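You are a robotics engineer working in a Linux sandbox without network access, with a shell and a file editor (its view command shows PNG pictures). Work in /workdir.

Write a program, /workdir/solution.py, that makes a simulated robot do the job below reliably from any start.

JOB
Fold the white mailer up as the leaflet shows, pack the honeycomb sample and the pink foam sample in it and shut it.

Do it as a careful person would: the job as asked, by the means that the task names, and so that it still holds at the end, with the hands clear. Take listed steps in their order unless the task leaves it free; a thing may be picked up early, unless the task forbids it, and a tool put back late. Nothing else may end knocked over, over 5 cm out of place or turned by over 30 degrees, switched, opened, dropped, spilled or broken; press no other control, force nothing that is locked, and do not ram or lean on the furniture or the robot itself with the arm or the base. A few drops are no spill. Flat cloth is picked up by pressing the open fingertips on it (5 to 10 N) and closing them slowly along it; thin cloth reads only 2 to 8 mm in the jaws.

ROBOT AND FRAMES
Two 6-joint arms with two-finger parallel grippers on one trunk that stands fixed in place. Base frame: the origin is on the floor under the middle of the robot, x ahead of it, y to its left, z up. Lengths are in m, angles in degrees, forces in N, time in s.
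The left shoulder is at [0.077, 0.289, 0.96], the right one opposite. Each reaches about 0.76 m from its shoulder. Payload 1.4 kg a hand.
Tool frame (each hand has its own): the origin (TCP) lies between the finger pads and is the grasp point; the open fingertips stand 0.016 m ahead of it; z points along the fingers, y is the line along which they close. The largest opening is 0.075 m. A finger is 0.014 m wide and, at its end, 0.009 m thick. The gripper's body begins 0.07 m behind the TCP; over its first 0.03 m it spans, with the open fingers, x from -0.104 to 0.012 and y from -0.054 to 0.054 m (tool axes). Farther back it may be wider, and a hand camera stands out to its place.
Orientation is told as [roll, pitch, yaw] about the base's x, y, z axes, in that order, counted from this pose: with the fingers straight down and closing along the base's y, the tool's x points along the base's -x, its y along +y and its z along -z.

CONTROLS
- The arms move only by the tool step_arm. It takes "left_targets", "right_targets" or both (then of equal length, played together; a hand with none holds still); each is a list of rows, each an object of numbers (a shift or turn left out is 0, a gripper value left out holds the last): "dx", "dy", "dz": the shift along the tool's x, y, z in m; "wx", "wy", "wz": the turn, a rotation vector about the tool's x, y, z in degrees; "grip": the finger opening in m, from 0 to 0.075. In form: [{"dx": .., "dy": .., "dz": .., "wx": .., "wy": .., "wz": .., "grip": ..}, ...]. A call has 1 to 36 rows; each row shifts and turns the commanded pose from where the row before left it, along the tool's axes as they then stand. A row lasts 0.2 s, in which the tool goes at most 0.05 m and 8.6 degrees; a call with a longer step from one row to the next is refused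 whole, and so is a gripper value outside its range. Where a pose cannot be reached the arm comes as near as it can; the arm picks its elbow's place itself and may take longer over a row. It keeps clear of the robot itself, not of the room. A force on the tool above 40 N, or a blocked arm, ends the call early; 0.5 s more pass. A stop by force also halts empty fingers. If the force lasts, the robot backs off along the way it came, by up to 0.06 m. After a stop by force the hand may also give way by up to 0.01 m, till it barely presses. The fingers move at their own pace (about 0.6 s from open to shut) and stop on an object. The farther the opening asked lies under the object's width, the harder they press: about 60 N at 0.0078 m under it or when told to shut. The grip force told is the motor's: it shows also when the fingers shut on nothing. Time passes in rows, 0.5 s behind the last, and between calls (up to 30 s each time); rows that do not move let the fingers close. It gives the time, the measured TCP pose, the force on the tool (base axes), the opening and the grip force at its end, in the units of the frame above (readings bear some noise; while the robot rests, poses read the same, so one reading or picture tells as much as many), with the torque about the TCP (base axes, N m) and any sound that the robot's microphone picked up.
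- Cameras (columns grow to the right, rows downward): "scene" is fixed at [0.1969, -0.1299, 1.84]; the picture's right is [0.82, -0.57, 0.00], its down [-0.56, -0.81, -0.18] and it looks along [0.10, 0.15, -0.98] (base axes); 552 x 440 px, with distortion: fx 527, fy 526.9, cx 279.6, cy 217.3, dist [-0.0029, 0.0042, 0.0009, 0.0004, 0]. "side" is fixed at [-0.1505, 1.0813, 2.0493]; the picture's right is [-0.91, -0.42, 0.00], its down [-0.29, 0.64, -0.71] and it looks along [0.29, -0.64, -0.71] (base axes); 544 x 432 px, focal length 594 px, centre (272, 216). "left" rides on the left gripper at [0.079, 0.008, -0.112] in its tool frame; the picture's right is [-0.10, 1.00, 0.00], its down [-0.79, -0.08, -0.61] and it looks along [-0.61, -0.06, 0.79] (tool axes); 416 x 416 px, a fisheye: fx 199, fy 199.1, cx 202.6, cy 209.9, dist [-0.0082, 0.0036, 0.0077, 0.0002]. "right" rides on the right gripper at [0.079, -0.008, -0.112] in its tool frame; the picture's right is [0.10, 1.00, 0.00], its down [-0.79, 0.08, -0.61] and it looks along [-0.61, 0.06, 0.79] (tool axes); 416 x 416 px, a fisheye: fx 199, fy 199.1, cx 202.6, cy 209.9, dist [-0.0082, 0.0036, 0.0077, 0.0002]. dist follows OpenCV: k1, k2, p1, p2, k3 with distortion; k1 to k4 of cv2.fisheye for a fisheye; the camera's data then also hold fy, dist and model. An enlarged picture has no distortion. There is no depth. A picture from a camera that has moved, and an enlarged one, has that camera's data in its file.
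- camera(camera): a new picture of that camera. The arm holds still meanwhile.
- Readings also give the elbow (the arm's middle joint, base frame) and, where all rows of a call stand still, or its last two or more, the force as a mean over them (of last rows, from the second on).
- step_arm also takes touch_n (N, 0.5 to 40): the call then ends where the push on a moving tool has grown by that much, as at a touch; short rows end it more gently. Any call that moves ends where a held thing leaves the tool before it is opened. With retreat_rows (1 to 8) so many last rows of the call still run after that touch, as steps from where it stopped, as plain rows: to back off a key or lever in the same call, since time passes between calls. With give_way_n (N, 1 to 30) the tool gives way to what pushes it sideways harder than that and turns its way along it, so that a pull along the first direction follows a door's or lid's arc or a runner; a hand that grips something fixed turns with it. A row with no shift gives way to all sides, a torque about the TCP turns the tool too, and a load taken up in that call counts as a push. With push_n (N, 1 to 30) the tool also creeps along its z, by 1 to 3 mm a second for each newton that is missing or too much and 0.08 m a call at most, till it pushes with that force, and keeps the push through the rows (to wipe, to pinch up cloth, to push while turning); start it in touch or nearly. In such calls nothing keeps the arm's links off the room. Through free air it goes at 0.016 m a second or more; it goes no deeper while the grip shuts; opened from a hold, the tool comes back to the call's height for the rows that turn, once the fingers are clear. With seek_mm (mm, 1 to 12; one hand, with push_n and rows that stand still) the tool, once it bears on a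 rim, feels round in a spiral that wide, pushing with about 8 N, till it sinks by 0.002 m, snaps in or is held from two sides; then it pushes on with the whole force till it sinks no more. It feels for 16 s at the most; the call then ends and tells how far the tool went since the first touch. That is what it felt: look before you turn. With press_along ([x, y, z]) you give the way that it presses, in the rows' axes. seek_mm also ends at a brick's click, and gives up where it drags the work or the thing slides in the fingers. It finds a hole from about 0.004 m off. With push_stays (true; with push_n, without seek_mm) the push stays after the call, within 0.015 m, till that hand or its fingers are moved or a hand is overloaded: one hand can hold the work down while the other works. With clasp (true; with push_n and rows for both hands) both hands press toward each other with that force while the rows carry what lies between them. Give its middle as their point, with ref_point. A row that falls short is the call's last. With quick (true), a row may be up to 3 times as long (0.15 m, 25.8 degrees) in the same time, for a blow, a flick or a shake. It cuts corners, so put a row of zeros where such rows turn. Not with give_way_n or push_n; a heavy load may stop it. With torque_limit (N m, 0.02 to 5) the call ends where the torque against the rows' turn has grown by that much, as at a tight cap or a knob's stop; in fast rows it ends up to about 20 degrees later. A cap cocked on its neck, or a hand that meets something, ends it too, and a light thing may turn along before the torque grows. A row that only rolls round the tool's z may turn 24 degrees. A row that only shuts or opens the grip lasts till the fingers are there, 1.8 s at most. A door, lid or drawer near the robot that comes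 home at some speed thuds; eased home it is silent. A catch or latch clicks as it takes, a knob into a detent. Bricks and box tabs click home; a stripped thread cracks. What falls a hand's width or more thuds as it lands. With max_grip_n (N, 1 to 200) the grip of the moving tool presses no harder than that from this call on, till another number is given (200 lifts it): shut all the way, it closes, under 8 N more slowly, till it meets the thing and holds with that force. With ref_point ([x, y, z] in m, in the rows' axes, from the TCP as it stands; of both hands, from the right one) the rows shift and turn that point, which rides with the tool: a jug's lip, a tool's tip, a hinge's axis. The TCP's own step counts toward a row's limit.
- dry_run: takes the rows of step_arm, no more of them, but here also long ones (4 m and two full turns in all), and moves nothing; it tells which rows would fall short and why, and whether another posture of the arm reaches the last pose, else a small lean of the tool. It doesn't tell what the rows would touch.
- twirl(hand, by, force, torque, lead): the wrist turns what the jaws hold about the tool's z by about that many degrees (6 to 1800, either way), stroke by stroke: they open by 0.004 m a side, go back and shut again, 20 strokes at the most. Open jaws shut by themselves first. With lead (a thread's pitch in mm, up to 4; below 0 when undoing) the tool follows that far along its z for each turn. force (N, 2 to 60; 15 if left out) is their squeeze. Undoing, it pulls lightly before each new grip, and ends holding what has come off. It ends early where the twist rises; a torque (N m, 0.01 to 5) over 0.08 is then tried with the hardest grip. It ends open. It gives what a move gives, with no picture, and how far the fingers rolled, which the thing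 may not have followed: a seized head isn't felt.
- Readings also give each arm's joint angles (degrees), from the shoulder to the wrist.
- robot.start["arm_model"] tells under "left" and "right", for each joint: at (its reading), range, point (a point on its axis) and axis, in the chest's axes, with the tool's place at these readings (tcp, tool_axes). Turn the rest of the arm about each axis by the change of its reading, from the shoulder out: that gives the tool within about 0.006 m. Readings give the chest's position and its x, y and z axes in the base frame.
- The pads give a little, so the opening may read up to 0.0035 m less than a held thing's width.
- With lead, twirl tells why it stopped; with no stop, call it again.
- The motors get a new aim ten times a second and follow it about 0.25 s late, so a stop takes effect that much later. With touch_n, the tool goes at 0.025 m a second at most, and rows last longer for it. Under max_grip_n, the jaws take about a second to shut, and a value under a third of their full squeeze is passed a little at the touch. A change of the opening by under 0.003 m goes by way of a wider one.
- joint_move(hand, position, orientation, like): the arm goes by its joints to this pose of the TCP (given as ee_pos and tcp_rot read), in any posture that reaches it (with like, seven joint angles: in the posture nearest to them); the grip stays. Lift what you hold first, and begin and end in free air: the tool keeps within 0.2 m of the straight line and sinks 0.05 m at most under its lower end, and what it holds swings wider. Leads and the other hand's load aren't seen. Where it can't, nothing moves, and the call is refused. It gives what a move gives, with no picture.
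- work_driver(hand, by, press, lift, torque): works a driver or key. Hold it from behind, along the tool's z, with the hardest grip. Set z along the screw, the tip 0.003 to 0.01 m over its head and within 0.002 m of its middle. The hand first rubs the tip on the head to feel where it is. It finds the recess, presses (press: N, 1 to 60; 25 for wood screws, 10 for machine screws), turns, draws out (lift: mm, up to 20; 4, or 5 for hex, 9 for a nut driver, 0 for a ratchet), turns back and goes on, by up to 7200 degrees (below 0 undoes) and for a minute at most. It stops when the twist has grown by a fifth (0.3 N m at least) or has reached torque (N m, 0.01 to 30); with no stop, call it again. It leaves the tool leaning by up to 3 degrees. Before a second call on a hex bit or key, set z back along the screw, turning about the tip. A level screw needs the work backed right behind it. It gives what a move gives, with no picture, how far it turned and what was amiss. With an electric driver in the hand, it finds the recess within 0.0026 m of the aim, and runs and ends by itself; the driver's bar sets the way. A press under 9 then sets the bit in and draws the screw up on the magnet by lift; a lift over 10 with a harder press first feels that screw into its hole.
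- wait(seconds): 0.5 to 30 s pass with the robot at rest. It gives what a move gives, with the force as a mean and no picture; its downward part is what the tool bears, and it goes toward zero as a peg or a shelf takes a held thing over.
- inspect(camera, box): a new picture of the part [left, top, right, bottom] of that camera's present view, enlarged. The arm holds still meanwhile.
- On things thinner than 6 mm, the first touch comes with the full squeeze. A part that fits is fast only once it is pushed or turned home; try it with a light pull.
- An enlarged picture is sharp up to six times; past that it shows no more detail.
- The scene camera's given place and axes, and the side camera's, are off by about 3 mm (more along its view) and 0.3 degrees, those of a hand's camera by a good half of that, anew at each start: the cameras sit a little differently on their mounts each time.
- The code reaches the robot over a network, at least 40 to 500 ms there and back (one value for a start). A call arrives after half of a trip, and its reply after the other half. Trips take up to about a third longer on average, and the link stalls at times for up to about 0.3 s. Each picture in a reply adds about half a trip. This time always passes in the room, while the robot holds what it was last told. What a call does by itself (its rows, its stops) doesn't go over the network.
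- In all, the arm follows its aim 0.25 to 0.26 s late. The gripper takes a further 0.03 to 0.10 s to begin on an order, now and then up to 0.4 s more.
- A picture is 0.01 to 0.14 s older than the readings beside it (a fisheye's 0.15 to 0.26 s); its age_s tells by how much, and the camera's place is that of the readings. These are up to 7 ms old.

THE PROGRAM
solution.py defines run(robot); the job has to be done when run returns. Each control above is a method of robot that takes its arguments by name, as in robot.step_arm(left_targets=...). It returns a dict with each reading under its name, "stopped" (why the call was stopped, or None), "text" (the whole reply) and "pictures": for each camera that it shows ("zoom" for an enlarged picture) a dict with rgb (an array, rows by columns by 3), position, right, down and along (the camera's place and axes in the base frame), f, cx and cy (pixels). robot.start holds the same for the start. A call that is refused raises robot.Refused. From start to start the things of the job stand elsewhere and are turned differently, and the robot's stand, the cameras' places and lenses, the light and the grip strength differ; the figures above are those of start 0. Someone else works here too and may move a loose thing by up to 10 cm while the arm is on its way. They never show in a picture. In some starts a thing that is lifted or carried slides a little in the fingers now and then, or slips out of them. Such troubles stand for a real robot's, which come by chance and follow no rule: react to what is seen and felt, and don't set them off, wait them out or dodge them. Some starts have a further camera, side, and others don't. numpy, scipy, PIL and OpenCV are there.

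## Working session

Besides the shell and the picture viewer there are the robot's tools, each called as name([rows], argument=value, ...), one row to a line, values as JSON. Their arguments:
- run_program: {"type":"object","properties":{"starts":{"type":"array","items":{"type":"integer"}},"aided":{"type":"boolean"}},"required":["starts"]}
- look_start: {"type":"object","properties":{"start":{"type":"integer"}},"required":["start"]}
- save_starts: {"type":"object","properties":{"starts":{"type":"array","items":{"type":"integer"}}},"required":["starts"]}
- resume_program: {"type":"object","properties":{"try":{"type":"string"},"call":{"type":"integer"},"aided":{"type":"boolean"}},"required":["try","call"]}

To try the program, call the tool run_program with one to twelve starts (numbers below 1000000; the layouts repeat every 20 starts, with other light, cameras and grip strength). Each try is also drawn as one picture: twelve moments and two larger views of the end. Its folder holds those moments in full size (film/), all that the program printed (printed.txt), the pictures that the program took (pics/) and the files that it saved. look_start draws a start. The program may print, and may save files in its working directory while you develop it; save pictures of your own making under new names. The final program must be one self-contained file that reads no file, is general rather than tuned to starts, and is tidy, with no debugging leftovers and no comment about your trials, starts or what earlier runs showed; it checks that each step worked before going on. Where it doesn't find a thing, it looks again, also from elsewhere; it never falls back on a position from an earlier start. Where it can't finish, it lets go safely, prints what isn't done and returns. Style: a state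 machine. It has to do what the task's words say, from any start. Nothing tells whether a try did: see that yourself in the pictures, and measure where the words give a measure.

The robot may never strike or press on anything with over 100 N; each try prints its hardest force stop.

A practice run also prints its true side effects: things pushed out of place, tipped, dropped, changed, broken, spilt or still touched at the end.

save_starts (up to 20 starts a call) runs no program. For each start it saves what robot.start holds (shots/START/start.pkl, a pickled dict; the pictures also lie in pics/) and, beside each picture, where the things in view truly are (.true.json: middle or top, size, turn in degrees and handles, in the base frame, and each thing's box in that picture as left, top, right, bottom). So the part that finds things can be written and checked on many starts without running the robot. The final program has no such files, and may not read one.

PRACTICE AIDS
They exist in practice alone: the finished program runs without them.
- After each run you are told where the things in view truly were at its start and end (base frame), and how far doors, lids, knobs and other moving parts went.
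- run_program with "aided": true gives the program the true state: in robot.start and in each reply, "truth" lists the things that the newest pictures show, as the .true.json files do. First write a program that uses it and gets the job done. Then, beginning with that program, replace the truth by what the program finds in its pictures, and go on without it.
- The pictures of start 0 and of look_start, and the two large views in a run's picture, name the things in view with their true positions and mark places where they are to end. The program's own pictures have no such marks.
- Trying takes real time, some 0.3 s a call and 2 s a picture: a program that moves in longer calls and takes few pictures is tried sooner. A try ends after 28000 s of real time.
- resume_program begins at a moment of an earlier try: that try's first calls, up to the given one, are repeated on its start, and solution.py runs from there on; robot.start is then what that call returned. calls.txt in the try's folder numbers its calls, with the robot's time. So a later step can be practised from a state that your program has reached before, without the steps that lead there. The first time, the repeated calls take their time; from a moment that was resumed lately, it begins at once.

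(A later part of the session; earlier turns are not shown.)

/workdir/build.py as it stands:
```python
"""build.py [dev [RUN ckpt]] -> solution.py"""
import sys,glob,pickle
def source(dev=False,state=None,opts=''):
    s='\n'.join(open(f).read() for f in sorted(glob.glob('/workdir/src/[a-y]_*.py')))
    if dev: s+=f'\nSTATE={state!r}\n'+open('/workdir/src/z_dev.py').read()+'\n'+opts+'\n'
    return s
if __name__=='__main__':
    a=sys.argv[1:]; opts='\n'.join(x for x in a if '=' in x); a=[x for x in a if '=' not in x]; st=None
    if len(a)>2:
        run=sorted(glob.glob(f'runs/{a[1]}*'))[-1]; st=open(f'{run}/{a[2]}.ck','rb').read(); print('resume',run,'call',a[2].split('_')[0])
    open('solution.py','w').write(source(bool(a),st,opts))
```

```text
truly, parts that move: white mailer left inner wall turns from 90 (shut) to 0 (open) degrees: -0 at the start, -0 to 111.7 on the way, 98.5 at the end; white mailer left wall top turns from 90 (shut) to 0 (open) degrees: -0 at the start, -0.2 to 98.3 on the way, 80.7 at the end; white mailer left outer wall turns from 90 (shut) to 0 (open) degrees: -0 at the start, -0 to 90.3 on the way, 89.6 at the end; white mailer left back ear turns from 90 (shut) to 0 (open) degrees: 0 at the start, -1.2 to 143.3 on the way, 89.5 at the end; white mailer left front ear turns from 90 (shut) to 0 (open) degrees: -0 at the start, -12 to 144 on the way, 89.4 at the end; white mailer left lid wing turns from 90 (shut) to 0 (open) degrees: 0 at the start, 0 to 159.6 on the way, 95.3 at the end; white mailer right front ear turns from 90 (shut) to 0 (open) degrees: -0 at the start, -12 to 146.4 on the way, 89.4 at the end; white mailer front wall turns from 90 (shut) to 0 (open) degrees: 0 at the start, 0 to 142.1 on the way, 89.3 at the end
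The mailer is folded, packed and shut.

start 203: the program ran to its end; ended at 1425 s after 628 calls; force stops 0; side effects: none; picture: runs/073_start203/film.png
truly, at the start (base frame, m): white mailer middle [0.307, 0.084, 0.741], turned -82.0 degrees; honeycomb sample middle [0.266, -0.246, 0.749], turned 96.0 degrees; white mailer inside top [0.311, 0.084, 0.743], turned -82.0 degrees; pink foam sample middle [0.395, -0.238, 0.748], turned -124.0 degrees; white mailer front wall middle [0.227, 0.072, 0.741], turned to 0.0 degrees (shut 90.0, open 0.0); white mailer right inner wall middle [0.335, -0.107, 0.741], turned to -0.0 degrees (shut 90.0, open 0.0); white mailer right wall top middle [0.331, -0.076, 0.741], turned to -0.0 degrees (shut 90.0, open 0.0); white mailer left front ear middle [0.212, 0.188, 0.741], turned to -0.0 degrees (shut 90.0, open 0.0); white mailer right front ear middle [0.246, -0.044, 0.741], turned to -0.0 degrees (shut 90.0, open 0.0); white mailer back wall middle [0.388, 0.095, 0.741], turned to -0.0 degrees (shut 90.0, open 0.0); white mailer left outer wall middle [0.289, 0.21, 0.741], turned to -0.0 degrees (shut 90.0, open 0.0); white mailer right outer wall middle [0.326, -0.043, 0.741], turned to -0.0 degrees (shut 90.0, open 0.0); white mailer left wall top middle [0.284, 0.243, 0.741], turned to -0.0 degrees (shut 90.0, open 0.0); white mailer left back ear middle [0.369, 0.211, 0.741], turned to 0.0 degrees (shut 90.0, open 0.0); white mailer right back ear middle [0.403, -0.021, 0.741], turned to 0.0 degrees (shut 90.0, open 0.0); white mailer left inner wall middle [0.28, 0.274, 0.741], turned to -0.0 degrees (shut 90.0, open 0.0)
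truly, at the end (base frame, m): white mailer middle [0.385, 0.112, 0.741], turned -85.0 degrees; honeycomb sample middle [0.387, 0.118, 0.752], turned 95.0 degrees; white mailer inside top [0.389, 0.113, 0.743], turned -85.0 degrees; pink foam sample middle [0.388, 0.113, 0.769], turned -85.0 degrees; white mailer right wall top middle [0.393, 0.017, 0.801], turned to 82.7 degrees (shut 90.0, open 0.0); white mailer left wall top middle [0.377, 0.207, 0.801], turned to 81.4 degrees (shut 90.0, open 0.0); white mailer right outer wall middle [0.393, 0.014, 0.771], turned to 89.6 degrees (shut 90.0, open 0.0); white mailer left outer wall middle [0.377, 0.21, 0.771], turned to 89.6 degrees (shut 90.0, open 0.0); white mailer right front ear middle [0.364, 0.015, 0.77], turned to 89.4 degrees (shut 90.0, open 0.0); white mailer right inner wall middle [0.393, 0.021, 0.773], turned to 96.5 degrees (shut 90.0, open 0.0); white mailer left inner wall middle [0.378, 0.203, 0.773], turned to 97.8 degrees (shut 90.0, open 0.0); white mailer left front ear middle [0.348, 0.205, 0.77], turned to 89.4 degrees (shut 90.0, open 0.0); white mailer right lid wing middle [0.394, 0.028, 0.777], turned to 96.3 degrees (shut 90.0, open 0.0); white mailer right back ear middle [0.421, 0.02, 0.769], turned to 89.5 degrees (shut 90.0, open 0.0); white mailer left lid wing middle [0.38, 0.198, 0.777], turned to 93.9 degrees (shut 90.0, open 0.0); white mailer left back ear middle [0.406, 0.209, 0.769], turned to 89.5 degrees (shut 90.0, open 0.0)
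truly, parts that move: white mailer front wall turns from 90 (shut) to 0 (open) degrees: 0 at the start, 0 to 146.1 on the way, 89.1 at the end; white mailer right inner wall turns from 90 (shut) to 0 (open) degrees: -0 at the start, -0 to 112.3 on the way, 96.5 at the end; white mailer right wall top turns from 90 (shut) to 0 (open) degrees: -0 at the start, -0 to 99.3 on the way, 82.7 at the end; white mailer left front ear turns from 90 (shut) to 0 (open) degrees: -0 at the start, -22.5 to 144.2 on the way, 89.4 at the end; white mailer right front ear turns from 90 (shut) to 0 (open) degrees: -0 at the start, -22.5 to 143.4 on the way, 89.4 at the end; white mailer back wall turns from 90 (shut) to 0 (open) degrees: -0 at the start, -0 to 138.3 on the way, 90.9 at the end; white mailer left outer wall turns from 90 (shut) to 0 (open) degrees: -0 at the start, -0 to 90.4 on the way, 89.6 at the end; white mailer right outer wall turns from 90 (shut) to 0 (open) degrees: -0 at the start, -0.1 to 90.4 on the way, 89.6 at the end
The mailer is folded, packed and shut.

start 204: the program ran to its end; ended at 1361 s after 642 calls; force stops 0; side effects: none; picture: runs/073_start204/film.png
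truly, at the start (base frame, m): white mailer middle [0.45, 0.091, 0.741], turned -93.0 degrees; honeycomb sample middle [0.439, -0.214, 0.749], turned 53.0 degrees; white mailer inside top [0.454, 0.091, 0.743], turned -93.0 degrees; pink foam sample middle [0.571, -0.188, 0.748], turned -37.0 degrees; white mailer left inner wall middle [0.46, 0.284, 0.741], turned to -0.0 degrees (shut 90.0, open 0.0); white mailer left wall top middle [0.458, 0.252, 0.741], turned to -0.0 degrees (shut 90.0, open 0.0); white mailer left front ear middle [0.377, 0.212, 0.741], turned to -0.0 degrees (shut 90.0, open 0.0); white mailer left outer wall middle [0.457, 0.219, 0.741], turned to -0.0 degrees (shut 90.0, open 0.0); glue pot middle [0.696, -0.55, 1.009], turned 90.0 degrees; rubber stamp middle [0.646, -0.73, 1.003], turned -90.0 degrees; white mailer left back ear middle [0.536, 0.204, 0.741], turned to 0.0 degrees (shut 90.0, open 0.0)
truly, at the end (base frame, m): white mailer middle [0.384, 0.114, 0.741], turned -85.0 degrees; honeycomb sample middle [0.387, 0.117, 0.752], turned 91.0 degrees; white mailer inside top [0.388, 0.114, 0.743], turned -85.0 degrees; pink foam sample middle [0.39, 0.122, 0.769], turned 94.0 degrees; white mailer right wall top middle [0.392, 0.019, 0.801], turned to 80.8 degrees (shut 90.0, open 0.0); white mailer left wall top middle [0.375, 0.208, 0.801], turned to 81.1 degrees (shut 90.0, open 0.0); white mailer right outer wall middle [0.393, 0.016, 0.771], turned to 89.6 degrees (shut 90.0, open 0.0); white mailer left outer wall middle [0.374, 0.212, 0.771], turned to 89.6 degrees (shut 90.0, open 0.0); white mailer right front ear middle [0.363, 0.016, 0.77], turned to 89.4 degrees (shut 90.0, open 0.0); white mailer right inner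 wall middle [0.392, 0.023, 0.773], turned to 98.4 degrees (shut 90.0, open 0.0); white mailer left front ear middle [0.345, 0.206, 0.77], turned to 89.4 degrees (shut 90.0, open 0.0); white mailer left inner wall middle [0.375, 0.205, 0.773], turned to 98.1 degrees (shut 90.0, open 0.0); white mailer right lid wing middle [0.393, 0.03, 0.777], turned to 96.4 degrees (shut 90.0, open 0.0); white mailer right back ear middle [0.421, 0.022, 0.769], turned to 89.5 degrees (shut 90.0, open 0.0); white mailer left lid wing middle [0.377, 0.199, 0.777], turned to 93.6 degrees (shut 90.0, open 0.0); white mailer left back ear middle [0.403, 0.211, 0.769], turned to 89.5 degrees (shut 90.0, open 0.0)
truly, parts that move: white mailer left inner wall turns from 90 (shut) to 0 (open) degrees: -0 at the start, -0 to 110.7 on the way, 98.1 at the end; white mailer left wall top turns from 90 (shut) to 0 (open) degrees: -0 at the start, -0 to 99.4 on the way, 81.1 at the end; white mailer left front ear turns from 90 (shut) to 0 (open) degrees: -0 at the start, -19.7 to 144.4 on the way, 89.4 at the end; white mailer left outer wall turns from 90 (shut) to 0 (open) degrees: -0 at the start, -0 to 90.4 on the way, 89.6 at the end; white mailer left back ear turns from 90 (shut) to 0 (open) degrees: 0 at the start, -9 to 137.1 on the way, 89.5 at the end; white mailer right front ear turns from 90 (shut) to 0 (open) degrees: -0 at the start, -19.7 to 142.9 on the way, 89.4 at the end; white mailer right inner wall turns from 90 (shut) to 0 (open) degrees: -0 at the start, -0 to 111.1 on the way, 98.4 at the end; white mailer right wall top turns from 90 (shut) to 0 (open) degrees: -0 at the start, -0 to 98.4 on the way, 80.8 at the end
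The mailer is folded, packed and shut.

start 205: the program ran to its end; ended at 1533 s after 647 calls; force stops 0; side effects: none; picture: runs/073_start205/film.png
truly, at the start (base frame, m): white mailer middle [0.246, 0.066, 0.741], turned -101.0 degrees; honeycomb sample middle [0.328, -0.19, 0.749], turned 29.0 degrees; white mailer inside top [0.25, 0.065, 0.743], turned -101.0 degrees; pink foam sample middle [0.491, -0.204, 0.748], turned 88.0 degrees; white mailer left back ear middle [0.346, 0.167, 0.741], turned to 0.0 degrees (shut 90.0, open 0.0); white mailer left outer wall middle [0.269, 0.192, 0.741], turned to -0.0 degrees (shut 90.0, open 0.0); white mailer back wall middle [0.326, 0.051, 0.741], turned to -0.0 degrees (shut 90.0, open 0.0); white mailer left wall top middle [0.275, 0.224, 0.741], turned to -0.0 degrees (shut 90.0, open 0.0); white mailer left lid wing middle [0.424, 0.143, 0.741], turned to 0.0 degrees (shut 90.0, open 0.0); white mailer lid middle [0.404, 0.036, 0.741], turned to -0.0 degrees (shut 90.0, open 0.0); white mailer left inner wall middle [0.281, 0.255, 0.741], turned to -0.0 degrees (shut 90.0, open 0.0); white mailer left front ear middle [0.189, 0.196, 0.741], turned to -0.0 degrees (shut 90.0, open 0.0); white mailer front wall middle [0.166, 0.081, 0.741], turned to 0.0 degrees (shut 90.0, open 0.0); white mailer right back ear middle [0.303, -0.064, 0.741], turned to 0.0 degrees (shut 90.0, open 0.0); white mailer tuck flap middle [0.478, 0.022, 0.741], turned to -0.0 degrees (shut 90.0, open 0.0); white mailer right outer wall middle [0.222, -0.06, 0.741], turned to -0.0 degrees (shut 90.0, open 0.0)
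truly, at the end (base frame, m): white mailer middle [0.386, 0.109, 0.741], turned -86.0 degrees; honeycomb sample middle [0.406, 0.108, 0.752], turned 96.0 degrees; white mailer inside top [0.39, 0.109, 0.743], turned -86.0 degrees; pink foam sample middle [0.402, 0.115, 0.769], turned 97.0 degrees; white mailer right wall top middle [0.393, 0.014, 0.801], turned to 80.9 degrees (shut 90.0, open 0.0); white mailer left wall top middle [0.38, 0.204, 0.801], turned to 80.7 degrees (shut 90.0, open 0.0); white mailer right outer wall middle [0.393, 0.01, 0.771], turned to 89.6 degrees (shut 90.0, open 0.0); white mailer left outer wall middle [0.379, 0.207, 0.771], turned to 89.6 degrees (shut 90.0, open 0.0); white mailer right front ear middle [0.363, 0.012, 0.77], turned to 89.4 degrees (shut 90.0, open 0.0); white mailer right inner wall middle [0.393, 0.017, 0.773], turned to 98.4 degrees (shut 90.0, open 0.0); white mailer left inner wall middle [0.38, 0.2, 0.773], turned to 98.5 degrees (shut 90.0, open 0.0); white mailer left front ear middle [0.35, 0.201, 0.77], turned to 89.4 degrees (shut 90.0, open 0.0); white mailer right lid wing middle [0.393, 0.024, 0.777], turned to 94.9 degrees (shut 90.0, open 0.0); white mailer left back ear middle [0.408, 0.205, 0.769], turned to 89.5 degrees (shut 90.0, open 0.0); white mailer left lid wing middle [0.382, 0.193, 0.777], turned to 96.4 degrees (shut 90.0, open 0.0); white mailer right back ear middle [0.421, 0.016, 0.769], turned to 89.5 degrees (shut 90.0, open 0.0)
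truly, parts that move: white mailer left back ear turns from 90 (shut) to 0 (open) degrees: 0 at the start, -1.2 to 142.2 on the way, 89.5 at the end; white mailer left outer wall turns from 90 (shut) to 0 (open) degrees: -0 at the start, -0.1 to 90.3 on the way, 89.6 at the end; white mailer back wall turns from 90 (shut) to 0 (open) degrees: -0 at the start, -0 to 138.3 on the way, 91.1 at the end; white mailer left wall top turns from 90 (shut) to 0 (open) degrees: -0 at the start, -0 to 99.2 on the way, 80.7 at the end; white mailer left lid wing turns from 90 (shut) to 0 (open) degrees: 0 at the start, -0.7 to 161.5 on the way, 96.4 at the end; white mailer lid turns from 90 (shut) to 0 (open) degrees: -0 at the start, -4.8 to 91.6 on the way, 91.6 at the end; white mailer left inner wall turns from 90 (shut) to 0 (open) degrees: -0 at the start, -0 to 111 on the way, 98.5 at the end; white mailer left front ear turns from 90 (shut) to 0 (open) degrees: -0 at the start, -22 to 147.9 on the way, 89.4 at the end
The mailer is folded, packed and shut.

start 206: the program ran to its end; ended at 1468 s after 665 calls; force stops 0; side effects: none; picture: runs/073_start206/film.png
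truly, at the start (base frame, m): white mailer middle [0.373, 0.12, 0.741], turned -64.0 degrees; honeycomb sample middle [0.34, -0.236, 0.749], turned -135.0 degrees; white mailer inside top [0.376, 0.122, 0.743], turned -64.0 degrees; pink foam sample middle [0.511, -0.169, 0.748], turned -63.0 degrees; white mailer front wall middle [0.3, 0.085, 0.741], turned to 0.0 degrees (shut 90.0, open 0.0); white mailer left front ear middle [0.25, 0.192, 0.741], turned to -0.0 degrees (shut 90.0, open 0.0); white mailer left outer wall middle [0.317, 0.236, 0.741], turned to -0.0 degrees (shut 90.0, open 0.0); white mailer right front ear middle [0.351, -0.02, 0.741], turned to -0.0 degrees (shut 90.0, open 0.0); white mailer back wall middle [0.446, 0.155, 0.741], turned to -0.0 degrees (shut 90.0, open 0.0); white mailer left wall top middle [0.303, 0.265, 0.741], turned to -0.0 degrees (shut 90.0, open 0.0); white mailer right outer wall middle [0.428, 0.004, 0.741], turned to -0.0 degrees (shut 90.0, open 0.0); white mailer left back ear middle [0.394, 0.26, 0.741], turned to 0.0 degrees (shut 90.0, open 0.0); white mailer left inner wall middle [0.29, 0.294, 0.741], turned to -0.0 degrees (shut 90.0, open 0.0); white mailer right wall top middle [0.442, -0.025, 0.741], turned to -0.0 degrees (shut 90.0, open 0.0); white mailer right back ear middle [0.495, 0.048, 0.741], turned to 0.0 degrees (shut 90.0, open 0.0); white mailer right inner wall middle [0.456, -0.054, 0.741], turned to -0.0 degrees (shut 90.0, open 0.0)
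truly, at the end (base frame, m): white mailer middle [0.389, 0.105, 0.741], turned -86.0 degrees; honeycomb sample middle [0.401, 0.117, 0.752], turned -85.0 degrees; white mailer inside top [0.393, 0.105, 0.743], turned -86.0 degrees; pink foam sample middle [0.396, 0.11, 0.769], turned -87.0 degrees; white mailer right wall top middle [0.397, 0.01, 0.801], turned to 81.2 degrees (shut 90.0, open 0.0); white mailer left wall top middle [0.382, 0.2, 0.801], turned to 80.8 degrees (shut 90.0, open 0.0); white mailer right outer wall middle [0.397, 0.007, 0.771], turned to 89.6 degrees (shut 90.0, open 0.0); white mailer left outer wall middle [0.382, 0.203, 0.771], turned to 89.6 degrees (shut 90.0, open 0.0); white mailer right front ear middle [0.367, 0.008, 0.77], turned to 89.4 degrees (shut 90.0, open 0.0); white mailer right inner wall middle [0.396, 0.014, 0.773], turned to 98.1 degrees (shut 90.0, open 0.0); white mailer left inner wall middle [0.382, 0.196, 0.773], turned to 98.4 degrees (shut 90.0, open 0.0); white mailer left front ear middle [0.353, 0.197, 0.77], turned to 89.4 degrees (shut 90.0, open 0.0); white mailer left lid wing middle [0.385, 0.192, 0.777], turned to 89.1 degrees (shut 90.0, open 0.0); white mailer right lid wing middle [0.398, 0.02, 0.777], turned to 95.7 degrees (shut 90.0, open 0.0); white mailer right back ear middle [0.425, 0.012, 0.77], turned to 89.4 degrees (shut 90.0, open 0.0); white mailer left back ear middle [0.411, 0.202, 0.77], turned to 89.4 degrees (shut 90.0, open 0.0)
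truly, parts that move: white mailer front wall turns from 90 (shut) to 0 (open) degrees: 0 at the start, 0 to 142.8 on the way, 89.1 at the end; white mailer left front ear turns from 90 (shut) to 0 (open) degrees: -0 at the start, -13.3 to 144.6 on the way, 89.4 at the end; white mailer left outer wall turns from 90 (shut) to 0 (open) degrees: -0 at the start, -0 to 90.3 on the way, 89.6 at the end; white mailer right front ear turns from 90 (shut) to 0 (open) degrees: -0 at the start, -13.3 to 140.5 on the way, 89.4 at the end; white mailer back wall turns from 90 (shut) to 0 (open) degrees: -0 at the start, -0 to 138 on the way, 90 at the end; white mailer left wall top turns from 90 (shut) to 0 (open) degrees: -0 at the start, -0 to 99.1 on the way, 80.8 at the end; white mailer right outer wall turns from 90 (shut) to 0 (open) degrees: -0 at the start, -0.1 to 90.4 on the way, 89.6 at the end; white mailer left back ear turns from 90 (shut) to 0 (open) degrees: 0 at the start, -1.2 to 141.9 on the way, 89.4 at the end
The mailer is folded, packed and shut.

start 207: the program ran to its end; ended at 1352 s after 630 calls; force stops 0; side effects: none; picture: runs/073_start207/film.png
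truly, at the start (base frame, m): white mailer middle [0.259, 0.119, 0.741], turned -90.0 degrees; honeycomb sample middle [0.29, -0.193, 0.749], turned -43.0 degrees; white mailer inside top [0.263, 0.119, 0.743], turned -90.0 degrees; pink foam sample middle [0.453, -0.149, 0.748], turned 154.0 degrees; white mailer back wall middle [0.34, 0.119, 0.741], turned to -0.0 degrees (shut 90.0, open 0.0); white mailer lid middle [0.419, 0.119, 0.741], turned to -0.0 degrees (shut 90.0, open 0.0); white mailer right back ear middle [0.339, 0.002, 0.741], turned to 0.0 degrees (shut 90.0, open 0.0); white mailer left back ear middle [0.338, 0.237, 0.741], turned to 0.0 degrees (shut 90.0, open 0.0); white mailer right outer wall middle [0.259, -0.009, 0.741], turned to -0.0 degrees (shut 90.0, open 0.0); white mailer front wall middle [0.178, 0.119, 0.741], turned to 0.0 degrees (shut 90.0, open 0.0); white mailer right lid wing middle [0.42, 0.011, 0.741], turned to 0.0 degrees (shut 90.0, open 0.0); white mailer left outer wall middle [0.259, 0.247, 0.741], turned to -0.0 degrees (shut 90.0, open 0.0); white mailer left lid wing middle [0.419, 0.228, 0.741], turned to 0.0 degrees (shut 90.0, open 0.0); white mailer right wall top middle [0.259, -0.042, 0.741], turned to -0.0 degrees (shut 90.0, open 0.0); white mailer right front ear middle [0.179, 0.002, 0.741], turned to -0.0 degrees (shut 90.0, open 0.0); white mailer left wall top middle [0.259, 0.28, 0.741], turned to -0.0 degrees (shut 90.0, open 0.0)
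truly, at the end (base frame, m): white mailer middle [0.382, 0.117, 0.741], turned -85.0 degrees; honeycomb sample middle [0.383, 0.12, 0.752], turned -84.0 degrees; white mailer inside top [0.386, 0.118, 0.743], turned -85.0 degrees; pink foam sample middle [0.382, 0.124, 0.769], turned -83.0 degrees; white mailer right wall top middle [0.39, 0.022, 0.801], turned to 81.7 degrees (shut 90.0, open 0.0); white mailer left wall top middle [0.374, 0.212, 0.801], turned to 81.3 degrees (shut 90.0, open 0.0); white mailer right outer wall middle [0.39, 0.019, 0.771], turned to 89.6 degrees (shut 90.0, open 0.0); white mailer left outer wall middle [0.374, 0.216, 0.771], turned to 89.6 degrees (shut 90.0, open 0.0); white mailer right front ear middle [0.361, 0.02, 0.77], turned to 89.4 degrees (shut 90.0, open 0.0); white mailer right inner wall middle [0.39, 0.026, 0.773], turned to 97.5 degrees (shut 90.0, open 0.0); white mailer left inner wall middle [0.374, 0.208, 0.773], turned to 98.0 degrees (shut 90.0, open 0.0); white mailer left front ear middle [0.345, 0.21, 0.77], turned to 89.4 degrees (shut 90.0, open 0.0); white mailer right lid wing middle [0.391, 0.032, 0.777], turned to 94.2 degrees (shut 90.0, open 0.0); white mailer left back ear middle [0.403, 0.215, 0.769], turned to 89.5 degrees (shut 90.0, open 0.0); white mailer left lid wing middle [0.377, 0.202, 0.777], turned to 95.3 degrees (shut 90.0, open 0.0); white mailer right back ear middle [0.419, 0.025, 0.769], turned to 89.5 degrees (shut 90.0, open 0.0)
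truly, parts that move: white mailer back wall turns from 90 (shut) to 0 (open) degrees: -0 at the start, -0 to 138 on the way, 90.6 at the end; white mailer lid turns from 90 (shut) to 0 (open) degrees: -0 at the start, -2.8 to 92.1 on the way, 92.1 at the end; white mailer right back ear turns from 90 (shut) to 0 (open) degrees: 0 at the start, -6.9 to 144.2 on the way, 89.5 at the end; white mailer left back ear turns from 90 (shut) to 0 (open) degrees: 0 at the start, -1.1 to 137.2 on the way, 89.5 at the end; white mailer right outer wall turns from 90 (shut) to 0 (open) degrees: -0 at the start, -0.1 to 90.4 on the way, 89.6 at the end; white mailer front wall turns from 90 (shut) to 0 (open) degrees: 0 at the start, 0 to 146.7 on the way, 89.2 at the end; white mailer right lid wing turns from 90 (shut) to 0 (open) degrees: 0 at the start, -2.6 to 157.7 on the way, 94.2 at the end; white mailer left outer wall turns from 90 (shut) to 0 (open) degrees: -0 at the start, -0 to 90.4 on the way, 89.6 at the end
The mailer is folded, packed and shut.

start 208: the program ran to its end; ended at 1507 s after 662 calls; force stops 0; side effects: none; picture: runs/073_start208/film.png
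truly, at the start (base frame, m): white mailer middle [0.336, 0.141, 0.741], turned -88.0 degrees; honeycomb sample middle [0.268, -0.161, 0.749], turned -103.0 degrees; white mailer inside top [0.34, 0.141, 0.743], turned -88.0 degrees; pink foam sample middle [0.372, -0.289, 0.748], turned 164.0 degrees; white mailer right inner wall middle [0.343, -0.052, 0.741], turned to -0.0 degrees (shut 90.0, open 0.0); white mailer front wall middle [0.256, 0.138, 0.741], turned to 0.0 degrees (shut 90.0, open 0.0); white mailer right outer wall middle [0.34, 0.013, 0.741], turned to -0.0 degrees (shut 90.0, open 0.0); white mailer right front ear middle [0.261, 0.021, 0.741], turned to -0.0 degrees (shut 90.0, open 0.0); white mailer back wall middle [0.417, 0.143, 0.741], turned to -0.0 degrees (shut 90.0, open 0.0); white mailer right wall top middle [0.342, -0.02, 0.741], turned to -0.0 degrees (shut 90.0, open 0.0); white mailer right back ear middle [0.42, 0.026, 0.741], turned to 0.0 degrees (shut 90.0, open 0.0); white mailer left front ear middle [0.253, 0.255, 0.741], turned to -0.0 degrees (shut 90.0, open 0.0); white mailer left outer wall middle [0.332, 0.269, 0.741], turned to -0.0 degrees (shut 90.0, open 0.0); white mailer left back ear middle [0.412, 0.261, 0.741], turned to 0.0 degrees (shut 90.0, open 0.0); white mailer lid middle [0.497, 0.146, 0.741], turned to -0.0 degrees (shut 90.0, open 0.0); white mailer left wall top middle [0.331, 0.301, 0.741], turned to -0.0 degrees (shut 90.0, open 0.0)
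truly, at the end (base frame, m): white mailer middle [0.384, 0.114, 0.741], turned -86.0 degrees; honeycomb sample middle [0.383, 0.118, 0.752], turned -87.0 degrees; white mailer inside top [0.388, 0.114, 0.743], turned -86.0 degrees; pink foam sample middle [0.385, 0.119, 0.769], turned -85.0 degrees; white mailer right wall top middle [0.39, 0.019, 0.801], turned to 81.4 degrees (shut 90.0, open 0.0); white mailer left wall top middle [0.377, 0.209, 0.801], turned to 81.5 degrees (shut 90.0, open 0.0); white mailer right outer wall middle [0.39, 0.016, 0.771], turned to 89.6 degrees (shut 90.0, open 0.0); white mailer right inner wall middle [0.39, 0.023, 0.773], turned to 97.8 degrees (shut 90.0, open 0.0); white mailer left outer wall middle [0.377, 0.212, 0.771], turned to 89.6 degrees (shut 90.0, open 0.0); white mailer right lid wing middle [0.391, 0.029, 0.777], turned to 93.8 degrees (shut 90.0, open 0.0); white mailer right back ear middle [0.419, 0.021, 0.769], turned to 89.5 degrees (shut 90.0, open 0.0); white mailer left front ear middle [0.348, 0.207, 0.77], turned to 89.4 degrees (shut 90.0, open 0.0); white mailer left inner wall middle [0.378, 0.205, 0.773], turned to 97.7 degrees (shut 90.0, open 0.0); white mailer left back ear middle [0.406, 0.211, 0.769], turned to 89.5 degrees (shut 90.0, open 0.0); white mailer left lid wing middle [0.38, 0.199, 0.777], turned to 95.5 degrees (shut 90.0, open 0.0); white mailer lid middle [0.385, 0.114, 0.798], turned to 92.2 degrees (shut 90.0, open 0.0)
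truly, parts that move: white mailer right inner wall turns from 90 (shut) to 0 (open) degrees: -0 at the start, -0 to 111 on the way, 97.8 at the end; white mailer front wall turns from 90 (shut) to 0 (open) degrees: 0 at the start, 0 to 142.4 on the way, 89.2 at the end; white mailer right outer wall turns from 90 (shut) to 0 (open) degrees: -0 at the start, -0.1 to 90.4 on the way, 89.6 at the end; white mailer right front ear turns from 90 (shut) to 0 (open) degrees: -0 at the start, -12.5 to 147.8 on the way, 89.4 at the end; white mailer back wall turns from 90 (shut) to 0 (open) degrees: -0 at the start, -0 to 138 on the way, 90.4 at the end; white mailer right wall top turns from 90 (shut) to 0 (open) degrees: -0 at the start, -0 to 98.3 on the way, 81.4 at the end; white mailer right back ear turns from 90 (shut) to 0 (open) degrees: 0 at the start, -8.5 to 137.7 on the way, 89.5 at the end; white mailer left front ear turns from 90 (shut) to 0 (open) degrees: -0 at the start, -12.5 to 144.3 on the way, 89.4 at the end
fold_side left: the arms are held back
The mailer is folded, packed and shut.

start 209: the program ran to its end; ended at 2256 s after 1077 calls; force stops 0; side effects: none; picture: runs/073_start209/film.png
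truly, at the start (base frame, m): white mailer middle [0.285, 0.219, 0.741], turned -82.0 degrees; honeycomb sample middle [0.294, -0.115, 0.749], turned 53.0 degrees; white mailer inside top [0.289, 0.219, 0.743], turned -82.0 degrees; pink foam sample middle [0.484, 0.035, 0.748], turned 161.0 degrees; glue pot middle [0.546, -0.5, 1.009], turned 90.0 degrees; rubber stamp middle [0.496, -0.68, 1.003], turned -90.0 degrees; white mailer left outer wall middle [0.266, 0.345, 0.741], turned to -0.0 degrees (shut 90.0, open 0.0); white mailer left front ear middle [0.189, 0.323, 0.741], turned to -0.0 degrees (shut 90.0, open 0.0); white mailer left back ear middle [0.346, 0.347, 0.741], turned to 0.0 degrees (shut 90.0, open 0.0); white mailer left wall top middle [0.261, 0.378, 0.741], turned to -0.0 degrees (shut 90.0, open 0.0); white mailer front wall middle [0.205, 0.207, 0.741], turned to 0.0 degrees (shut 90.0, open 0.0); white mailer back wall middle [0.365, 0.231, 0.741], turned to -0.0 degrees (shut 90.0, open 0.0); white mailer left inner wall middle [0.256, 0.409, 0.741], turned to -0.0 degrees (shut 90.0, open 0.0); white mailer left lid wing middle [0.428, 0.35, 0.741], turned to 0.0 degrees (shut 90.0, open 0.0); white mailer lid middle [0.444, 0.242, 0.741], turned to -0.0 degrees (shut 90.0, open 0.0); white mailer right outer wall middle [0.304, 0.092, 0.741], turned to -0.0 degrees (shut 90.0, open 0.0)
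truly, at the end (base frame, m): white mailer middle [0.389, 0.158, 0.741], turned -85.0 degrees; honeycomb sample middle [0.402, 0.163, 0.752], turned 94.0 degrees; white mailer inside top [0.393, 0.158, 0.743], turned -85.0 degrees; pink foam sample middle [0.4, 0.167, 0.769], turned -87.0 degrees; white mailer right wall top middle [0.397, 0.063, 0.801], turned to 81.0 degrees (shut 90.0, open 0.0); white mailer left wall top middle [0.38, 0.252, 0.801], turned to 87.0 degrees (shut 90.0, open 0.0); white mailer right outer wall middle [0.397, 0.059, 0.771], turned to 89.6 degrees (shut 90.0, open 0.0); white mailer left outer wall middle [0.38, 0.256, 0.771], turned to 89.5 degrees (shut 90.0, open 0.0); white mailer right front ear middle [0.368, 0.06, 0.77], turned to 89.4 degrees (shut 90.0, open 0.0); white mailer right inner wall middle [0.397, 0.067, 0.773], turned to 98.2 degrees (shut 90.0, open 0.0); white mailer left front ear middle [0.351, 0.25, 0.77], turned to 89.4 degrees (shut 90.0, open 0.0); white mailer left inner wall middle [0.381, 0.249, 0.772], turned to 92.3 degrees (shut 90.0, open 0.0); white mailer right lid wing middle [0.398, 0.073, 0.777], turned to 95.4 degrees (shut 90.0, open 0.0); white mailer right back ear middle [0.426, 0.065, 0.769], turned to 89.5 degrees (shut 90.0, open 0.0); white mailer left lid wing middle [0.383, 0.243, 0.777], turned to 94.5 degrees (shut 90.0, open 0.0); white mailer left back ear middle [0.409, 0.255, 0.769], turned to 89.4 degrees (shut 90.0, open 0.0)
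truly, parts that move: white mailer left outer wall turns from 90 (shut) to 0 (open) degrees: -0 at the start, -0 to 90.3 on the way, 89.5 at the end; white mailer left front ear turns from 90 (shut) to 0 (open) degrees: -0 at the start, -23.6 to 144.5 on the way, 89.4 at the end; white mailer left back ear turns from 90 (shut) to 0 (open) degrees: 0 at the start, -1.1 to 142.6 on the way, 89.4 at the end; white mailer left wall top turns from 90 (shut) to 0 (open) degrees: -0 at the start, -0 to 99.3 on the way, 87 at the end; white mailer front wall turns from 90 (shut) to 0 (open) degrees: 0 at the start, 0 to 146.5 on the way, 89.6 at the end; white mailer back wall turns from 90 (shut) to 0 (open) degrees: -0 at the start, -0 to 138.2 on the way, 90.2 at the end; white mailer left inner wall turns from 90 (shut) to 0 (open) degrees: -0 at the start, -0 to 111.6 on the way, 92.3 at the end; white mailer left lid wing turns from 90 (shut) to 0 (open) degrees: 0 at the start, -0.3 to 158.1 on the way, 94.5 at the end
The mailer is folded, packed and shut.

start 210: the program ran to its end; ended at 1573 s after 643 calls; force stops 0; side effects: none; picture: runs/073_start210/film.png
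truly, at the start (base frame, m): white mailer middle [0.341, 0.286, 0.741], turned -58.0 degrees; honeycomb sample middle [0.454, -0.172, 0.749], turned 14.0 degrees; white mailer inside top [0.344, 0.288, 0.743], turned -58.0 degrees; pink foam sample middle [0.319, -0.073, 0.748], turned -7.0 degrees; glue pot middle [0.546, -0.5, 1.009], turned 90.0 degrees; rubber stamp middle [0.496, -0.68, 1.003], turned -90.0 degrees; white mailer front wall middle [0.273, 0.243, 0.741], turned to 0.0 degrees (shut 90.0, open 0.0); white mailer left front ear middle [0.211, 0.343, 0.741], turned to -0.0 degrees (shut 90.0, open 0.0); white mailer left outer wall middle [0.273, 0.394, 0.741], turned to -0.0 degrees (shut 90.0, open 0.0); white mailer left wall top middle [0.255, 0.422, 0.741], turned to -0.0 degrees (shut 90.0, open 0.0); white mailer back wall middle [0.41, 0.329, 0.741], turned to -0.0 degrees (shut 90.0, open 0.0); white mailer left back ear middle [0.346, 0.428, 0.741], turned to 0.0 degrees (shut 90.0, open 0.0); white mailer right front ear middle [0.336, 0.144, 0.741], turned to -0.0 degrees (shut 90.0, open 0.0); white mailer left inner wall middle [0.238, 0.449, 0.741], turned to -0.0 degrees (shut 90.0, open 0.0); white mailer right outer wall middle [0.409, 0.177, 0.741], turned to -0.0 degrees (shut 90.0, open 0.0); white mailer right wall top middle [0.427, 0.15, 0.741], turned to -0.0 degrees (shut 90.0, open 0.0)
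truly, at the end (base frame, m): white mailer middle [0.392, 0.151, 0.741], turned -87.0 degrees; honeycomb sample middle [0.395, 0.153, 0.752], turned 93.0 degrees; white mailer inside top [0.396, 0.151, 0.743], turned -87.0 degrees; pink foam sample middle [0.397, 0.155, 0.769], turned 93.0 degrees; white mailer right wall top middle [0.397, 0.056, 0.801], turned to 81.7 degrees (shut 90.0, open 0.0); white mailer left wall top middle [0.387, 0.246, 0.801], turned to 81.9 degrees (shut 90.0, open 0.0); white mailer right outer wall middle [0.398, 0.053, 0.771], turned to 89.6 degrees (shut 90.0, open 0.0); white mailer right front ear middle [0.368, 0.054, 0.77], turned to 89.4 degrees (shut 90.0, open 0.0); white mailer right inner wall middle [0.397, 0.06, 0.773], turned to 97.5 degrees (shut 90.0, open 0.0); white mailer left outer wall middle [0.387, 0.249, 0.771], turned to 89.6 degrees (shut 90.0, open 0.0); white mailer right lid wing middle [0.398, 0.065, 0.777], turned to 91.7 degrees (shut 90.0, open 0.0); white mailer right back ear middle [0.426, 0.058, 0.769], turned to 89.5 degrees (shut 90.0, open 0.0); white mailer left front ear middle [0.358, 0.244, 0.77], turned to 89.4 degrees (shut 90.0, open 0.0); white mailer left inner wall middle [0.387, 0.242, 0.773], turned to 97.3 degrees (shut 90.0, open 0.0); white mailer left lid wing middle [0.389, 0.236, 0.777], turned to 95.2 degrees (shut 90.0, open 0.0); white mailer left back ear middle [0.416, 0.247, 0.769], turned to 89.5 degrees (shut 90.0, open 0.0)
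truly, parts that move: white mailer front wall turns from 90 (shut) to 0 (open) degrees: 0 at the start, 0 to 146.8 on the way, 89.1 at the end; white mailer left front ear turns from 90 (shut) to 0 (open) degrees: -0 at the start, -24.3 to 143.2 on the way, 89.4 at the end; white mailer left outer wall turns from 90 (shut) to 0 (open) degrees: -0 at the start, -0 to 90.2 on the way, 89.6 at the end; white mailer left wall top turns from 90 (shut) to 0 (open) degrees: -0 at the start, -0 to 99 on the way, 81.9 at the end; white mailer back wall turns from 90 (shut) to 0 (open) degrees: -0 at the start, -0 to 138.2 on the way, 90.9 at the end; white mailer left back ear turns from 90 (shut) to 0 (open) degrees: 0 at the start, -1.2 to 139.8 on the way, 89.5 at the end; white mailer right front ear turns from 90 (shut) to 0 (open) degrees: -0 at the start, -24.3 to 145 on the way, 89.4 at the end; white mailer left inner wall turns from 90 (shut) to 0 (open) degrees: -0 at the start, -0 to 110.9 on the way, 97.3 at the end
The mailer is folded, packed and shut.

start 211: the program ran to its end; ended at 1494 s after 626 calls; force stops 0; side effects: none; picture: runs/073_start211/film.png
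truly, at the start (base frame, m): white mailer middle [0.275, 0.092, 0.741], turned -108.0 degrees; honeycomb sample middle [0.278, -0.309, 0.749], turned -87.0 degrees; white mailer inside top [0.279, 0.091, 0.743], turned -108.0 degrees; pink foam sample middle [0.494, -0.243, 0.748], turned 66.0 degrees; white mailer right outer wall middle [0.236, -0.03, 0.741], turned to -0.0 degrees (shut 90.0, open 0.0); white mailer right front ear middle [0.164, 0.004, 0.741], turned to -0.0 degrees (shut 90.0, open 0.0); white mailer front wall middle [0.198, 0.117, 0.741], turned to 0.0 degrees (shut 90.0, open 0.0); white mailer right back ear middle [0.315, -0.044, 0.741], turned to 0.0 degrees (shut 90.0, open 0.0); white mailer back wall middle [0.352, 0.068, 0.741], turned to -0.0 degrees (shut 90.0, open 0.0); white mailer right wall top middle [0.226, -0.061, 0.741], turned to -0.0 degrees (shut 90.0, open 0.0); white mailer right lid wing middle [0.395, -0.06, 0.741], turned to 0.0 degrees (shut 90.0, open 0.0); white mailer right inner wall middle [0.217, -0.092, 0.741], turned to -0.0 degrees (shut 90.0, open 0.0); white mailer lid middle [0.428, 0.043, 0.741], turned to -0.0 degrees (shut 90.0, open 0.0); white mailer left outer wall middle [0.314, 0.214, 0.741], turned to -0.0 degrees (shut 90.0, open 0.0); white mailer left front ear middle [0.235, 0.228, 0.741], turned to -0.0 degrees (shut 90.0, open 0.0); white mailer left back ear middle [0.387, 0.18, 0.741], turned to 0.0 degrees (shut 90.0, open 0.0)
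truly, at the end (base frame, m): white mailer middle [0.379, 0.117, 0.741], turned -85.0 degrees; honeycomb sample middle [0.38, 0.119, 0.752], turned -84.0 degrees; white mailer inside top [0.383, 0.118, 0.743], turned -85.0 degrees; pink foam sample middle [0.381, 0.12, 0.769], turned 95.0 degrees; white mailer right wall top middle [0.388, 0.023, 0.801], turned to 80.6 degrees (shut 90.0, open 0.0); white mailer left wall top middle [0.371, 0.212, 0.801], turned to 81.8 degrees (shut 90.0, open 0.0); white mailer right outer wall middle [0.388, 0.019, 0.771], turned to 89.6 degrees (shut 90.0, open 0.0); white mailer right front ear middle [0.358, 0.02, 0.77], turned to 89.4 degrees (shut 90.0, open 0.0); white mailer right inner wall middle [0.387, 0.026, 0.773], turned to 98.6 degrees (shut 90.0, open 0.0); white mailer left outer wall middle [0.371, 0.216, 0.771], turned to 89.6 degrees (shut 90.0, open 0.0); white mailer right lid wing middle [0.391, 0.033, 0.778], turned to 95.2 degrees (shut 90.0, open 0.0); white mailer left inner wall middle [0.372, 0.209, 0.773], turned to 97.5 degrees (shut 90.0, open 0.0); white mailer left front ear middle [0.342, 0.21, 0.77], turned to 89.4 degrees (shut 90.0, open 0.0); white mailer left back ear middle [0.401, 0.215, 0.77], turned to 89.4 degrees (shut 90.0, open 0.0); white mailer left lid wing middle [0.377, 0.202, 0.778], turned to 95.8 degrees (shut 90.0, open 0.0); white mailer lid middle [0.383, 0.118, 0.799], turned to 93.5 degrees (shut 90.0, open 0.0)
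truly, parts that move: white mailer right outer wall turns from 90 (shut) to 0 (open) degrees: -0 at the start, -0.1 to 90 on the way, 89.6 at the end; white mailer right front ear turns from 90 (shut) to 0 (open) degrees: -0 at the start, -7.3 to 151.3 on the way, 89.4 at the end; white mailer front wall turns from 90 (shut) to 0 (open) degrees: 0 at the start, 0 to 139.9 on the way, 89.2 at the end; white mailer right back ear turns from 90 (shut) to 0 (open) degrees: 0 at the start, -5.1 to 137.9 on the way, 89.4 at the end; white mailer back wall turns from 90 (shut) to 0 (open) degrees: -0 at the start, -0 to 138.1 on the way, 87.6 at the end; white mailer right wall top turns from 90 (shut) to 0 (open) degrees: -0 at the start, -0 to 95.9 on the way, 80.6 at the end; white mailer right lid wing turns from 90 (shut) to 0 (open) degrees: 0 at the start, -5.7 to 162.9 on the way, 95.2 at the end; white mailer right inner wall turns from 90 (shut) to 0 (open) degrees: -0 at the start, -0 to 112.4 on the way, 98.6 at the end
The mailer is folded, packed and shut.
```

```bash
cd /workdir && cp solution.py solution_073.py; ls runs/073_start209; head -5 runs/073_start209/calls.txt | cut -c1-250; for s in 208 209; do echo == $s; grep -nE "click|stopped|thud|Stopp" runs/073_start$s/calls.txt | cut -c1-220 | head -30; done
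```

```text
calls.txt
film
film.png
pics
printed.txt
solution.py
1 0.9 s joint_move
2 1.7 s joint_move
3 2.6 s joint_move
4 3.5 s joint_move
5 5.4 s step_arm
== 208
== 209
```

View /workdir/runs/073_start209/film.png

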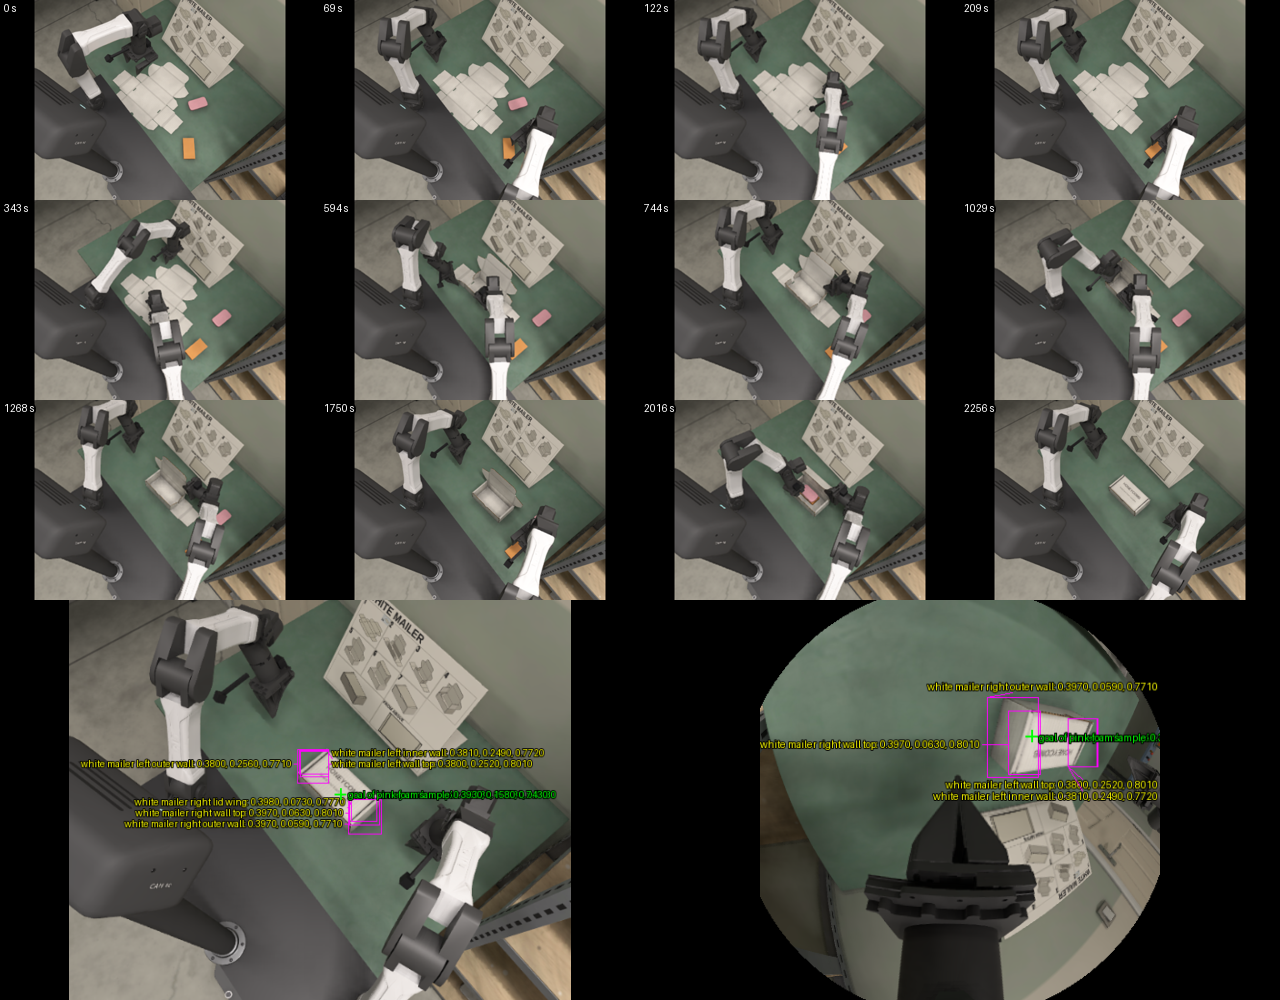

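```bash
cd /workdir && python build.py dev STOP="'pack honeycomb'" && tail -2 solution.py; awk '$4!="step_arm" && $4!="joint_move"{printf "%s:%s:%s ",$1,$2,substr($4,1,3)}' runs/073_start209/calls.txt | tr ' ' '\n' | grep -E ":wai" | tr '\n' ' ' | cut -c1-1800; echo; grep -vE "s (step_arm|joint_move|camera|inspect|wait)$" runs/073_start20[89]/calls.txt | head
```

```text
STOP='pack honeycomb'
121:227.7:wai 169:333.5:wai 188:374.6:wai 200:399.9:wai 216:444.6:wai 225:467.6:wai 235:487.1:wai 243:521.5:wai 248:535.6:wai 264:564.2:wai 270:588.1:wai 274:610.8:wai 280:626.6:wai 293:657.3:wai 299:681.4:wai 303:704.1:wai 309:720.6:wai 322:751.2:wai 337:780.2:wai 343:803.4:wai 414:932.3:wai 425:958.8:wai 495:1092.2:wai 506:1115.8:wai 576:1248.3:wai 587:1272.1:wai 657:1406.9:wai 668:1434.0:wai 738:1567.6:wai 750:1591.7:wai 764:1622.5:wai 770:1648.1:wai 798:1696.6:wai 814:1729.8:wai 821:1743.0:wai 851:1799.7:wai 885:1861.1:wai 899:1882.7:wai 910:1919.4:wai 921:1944.1:wai 934:1965.7:wai 958:2015.5:wai 965:2036.7:wai 978:2060.1:wai 1006:2114.4:wai 1013:2136.1:wai 1025:2154.4:wai 1067:2228.4:wai 1072:2243.9:wai 
```

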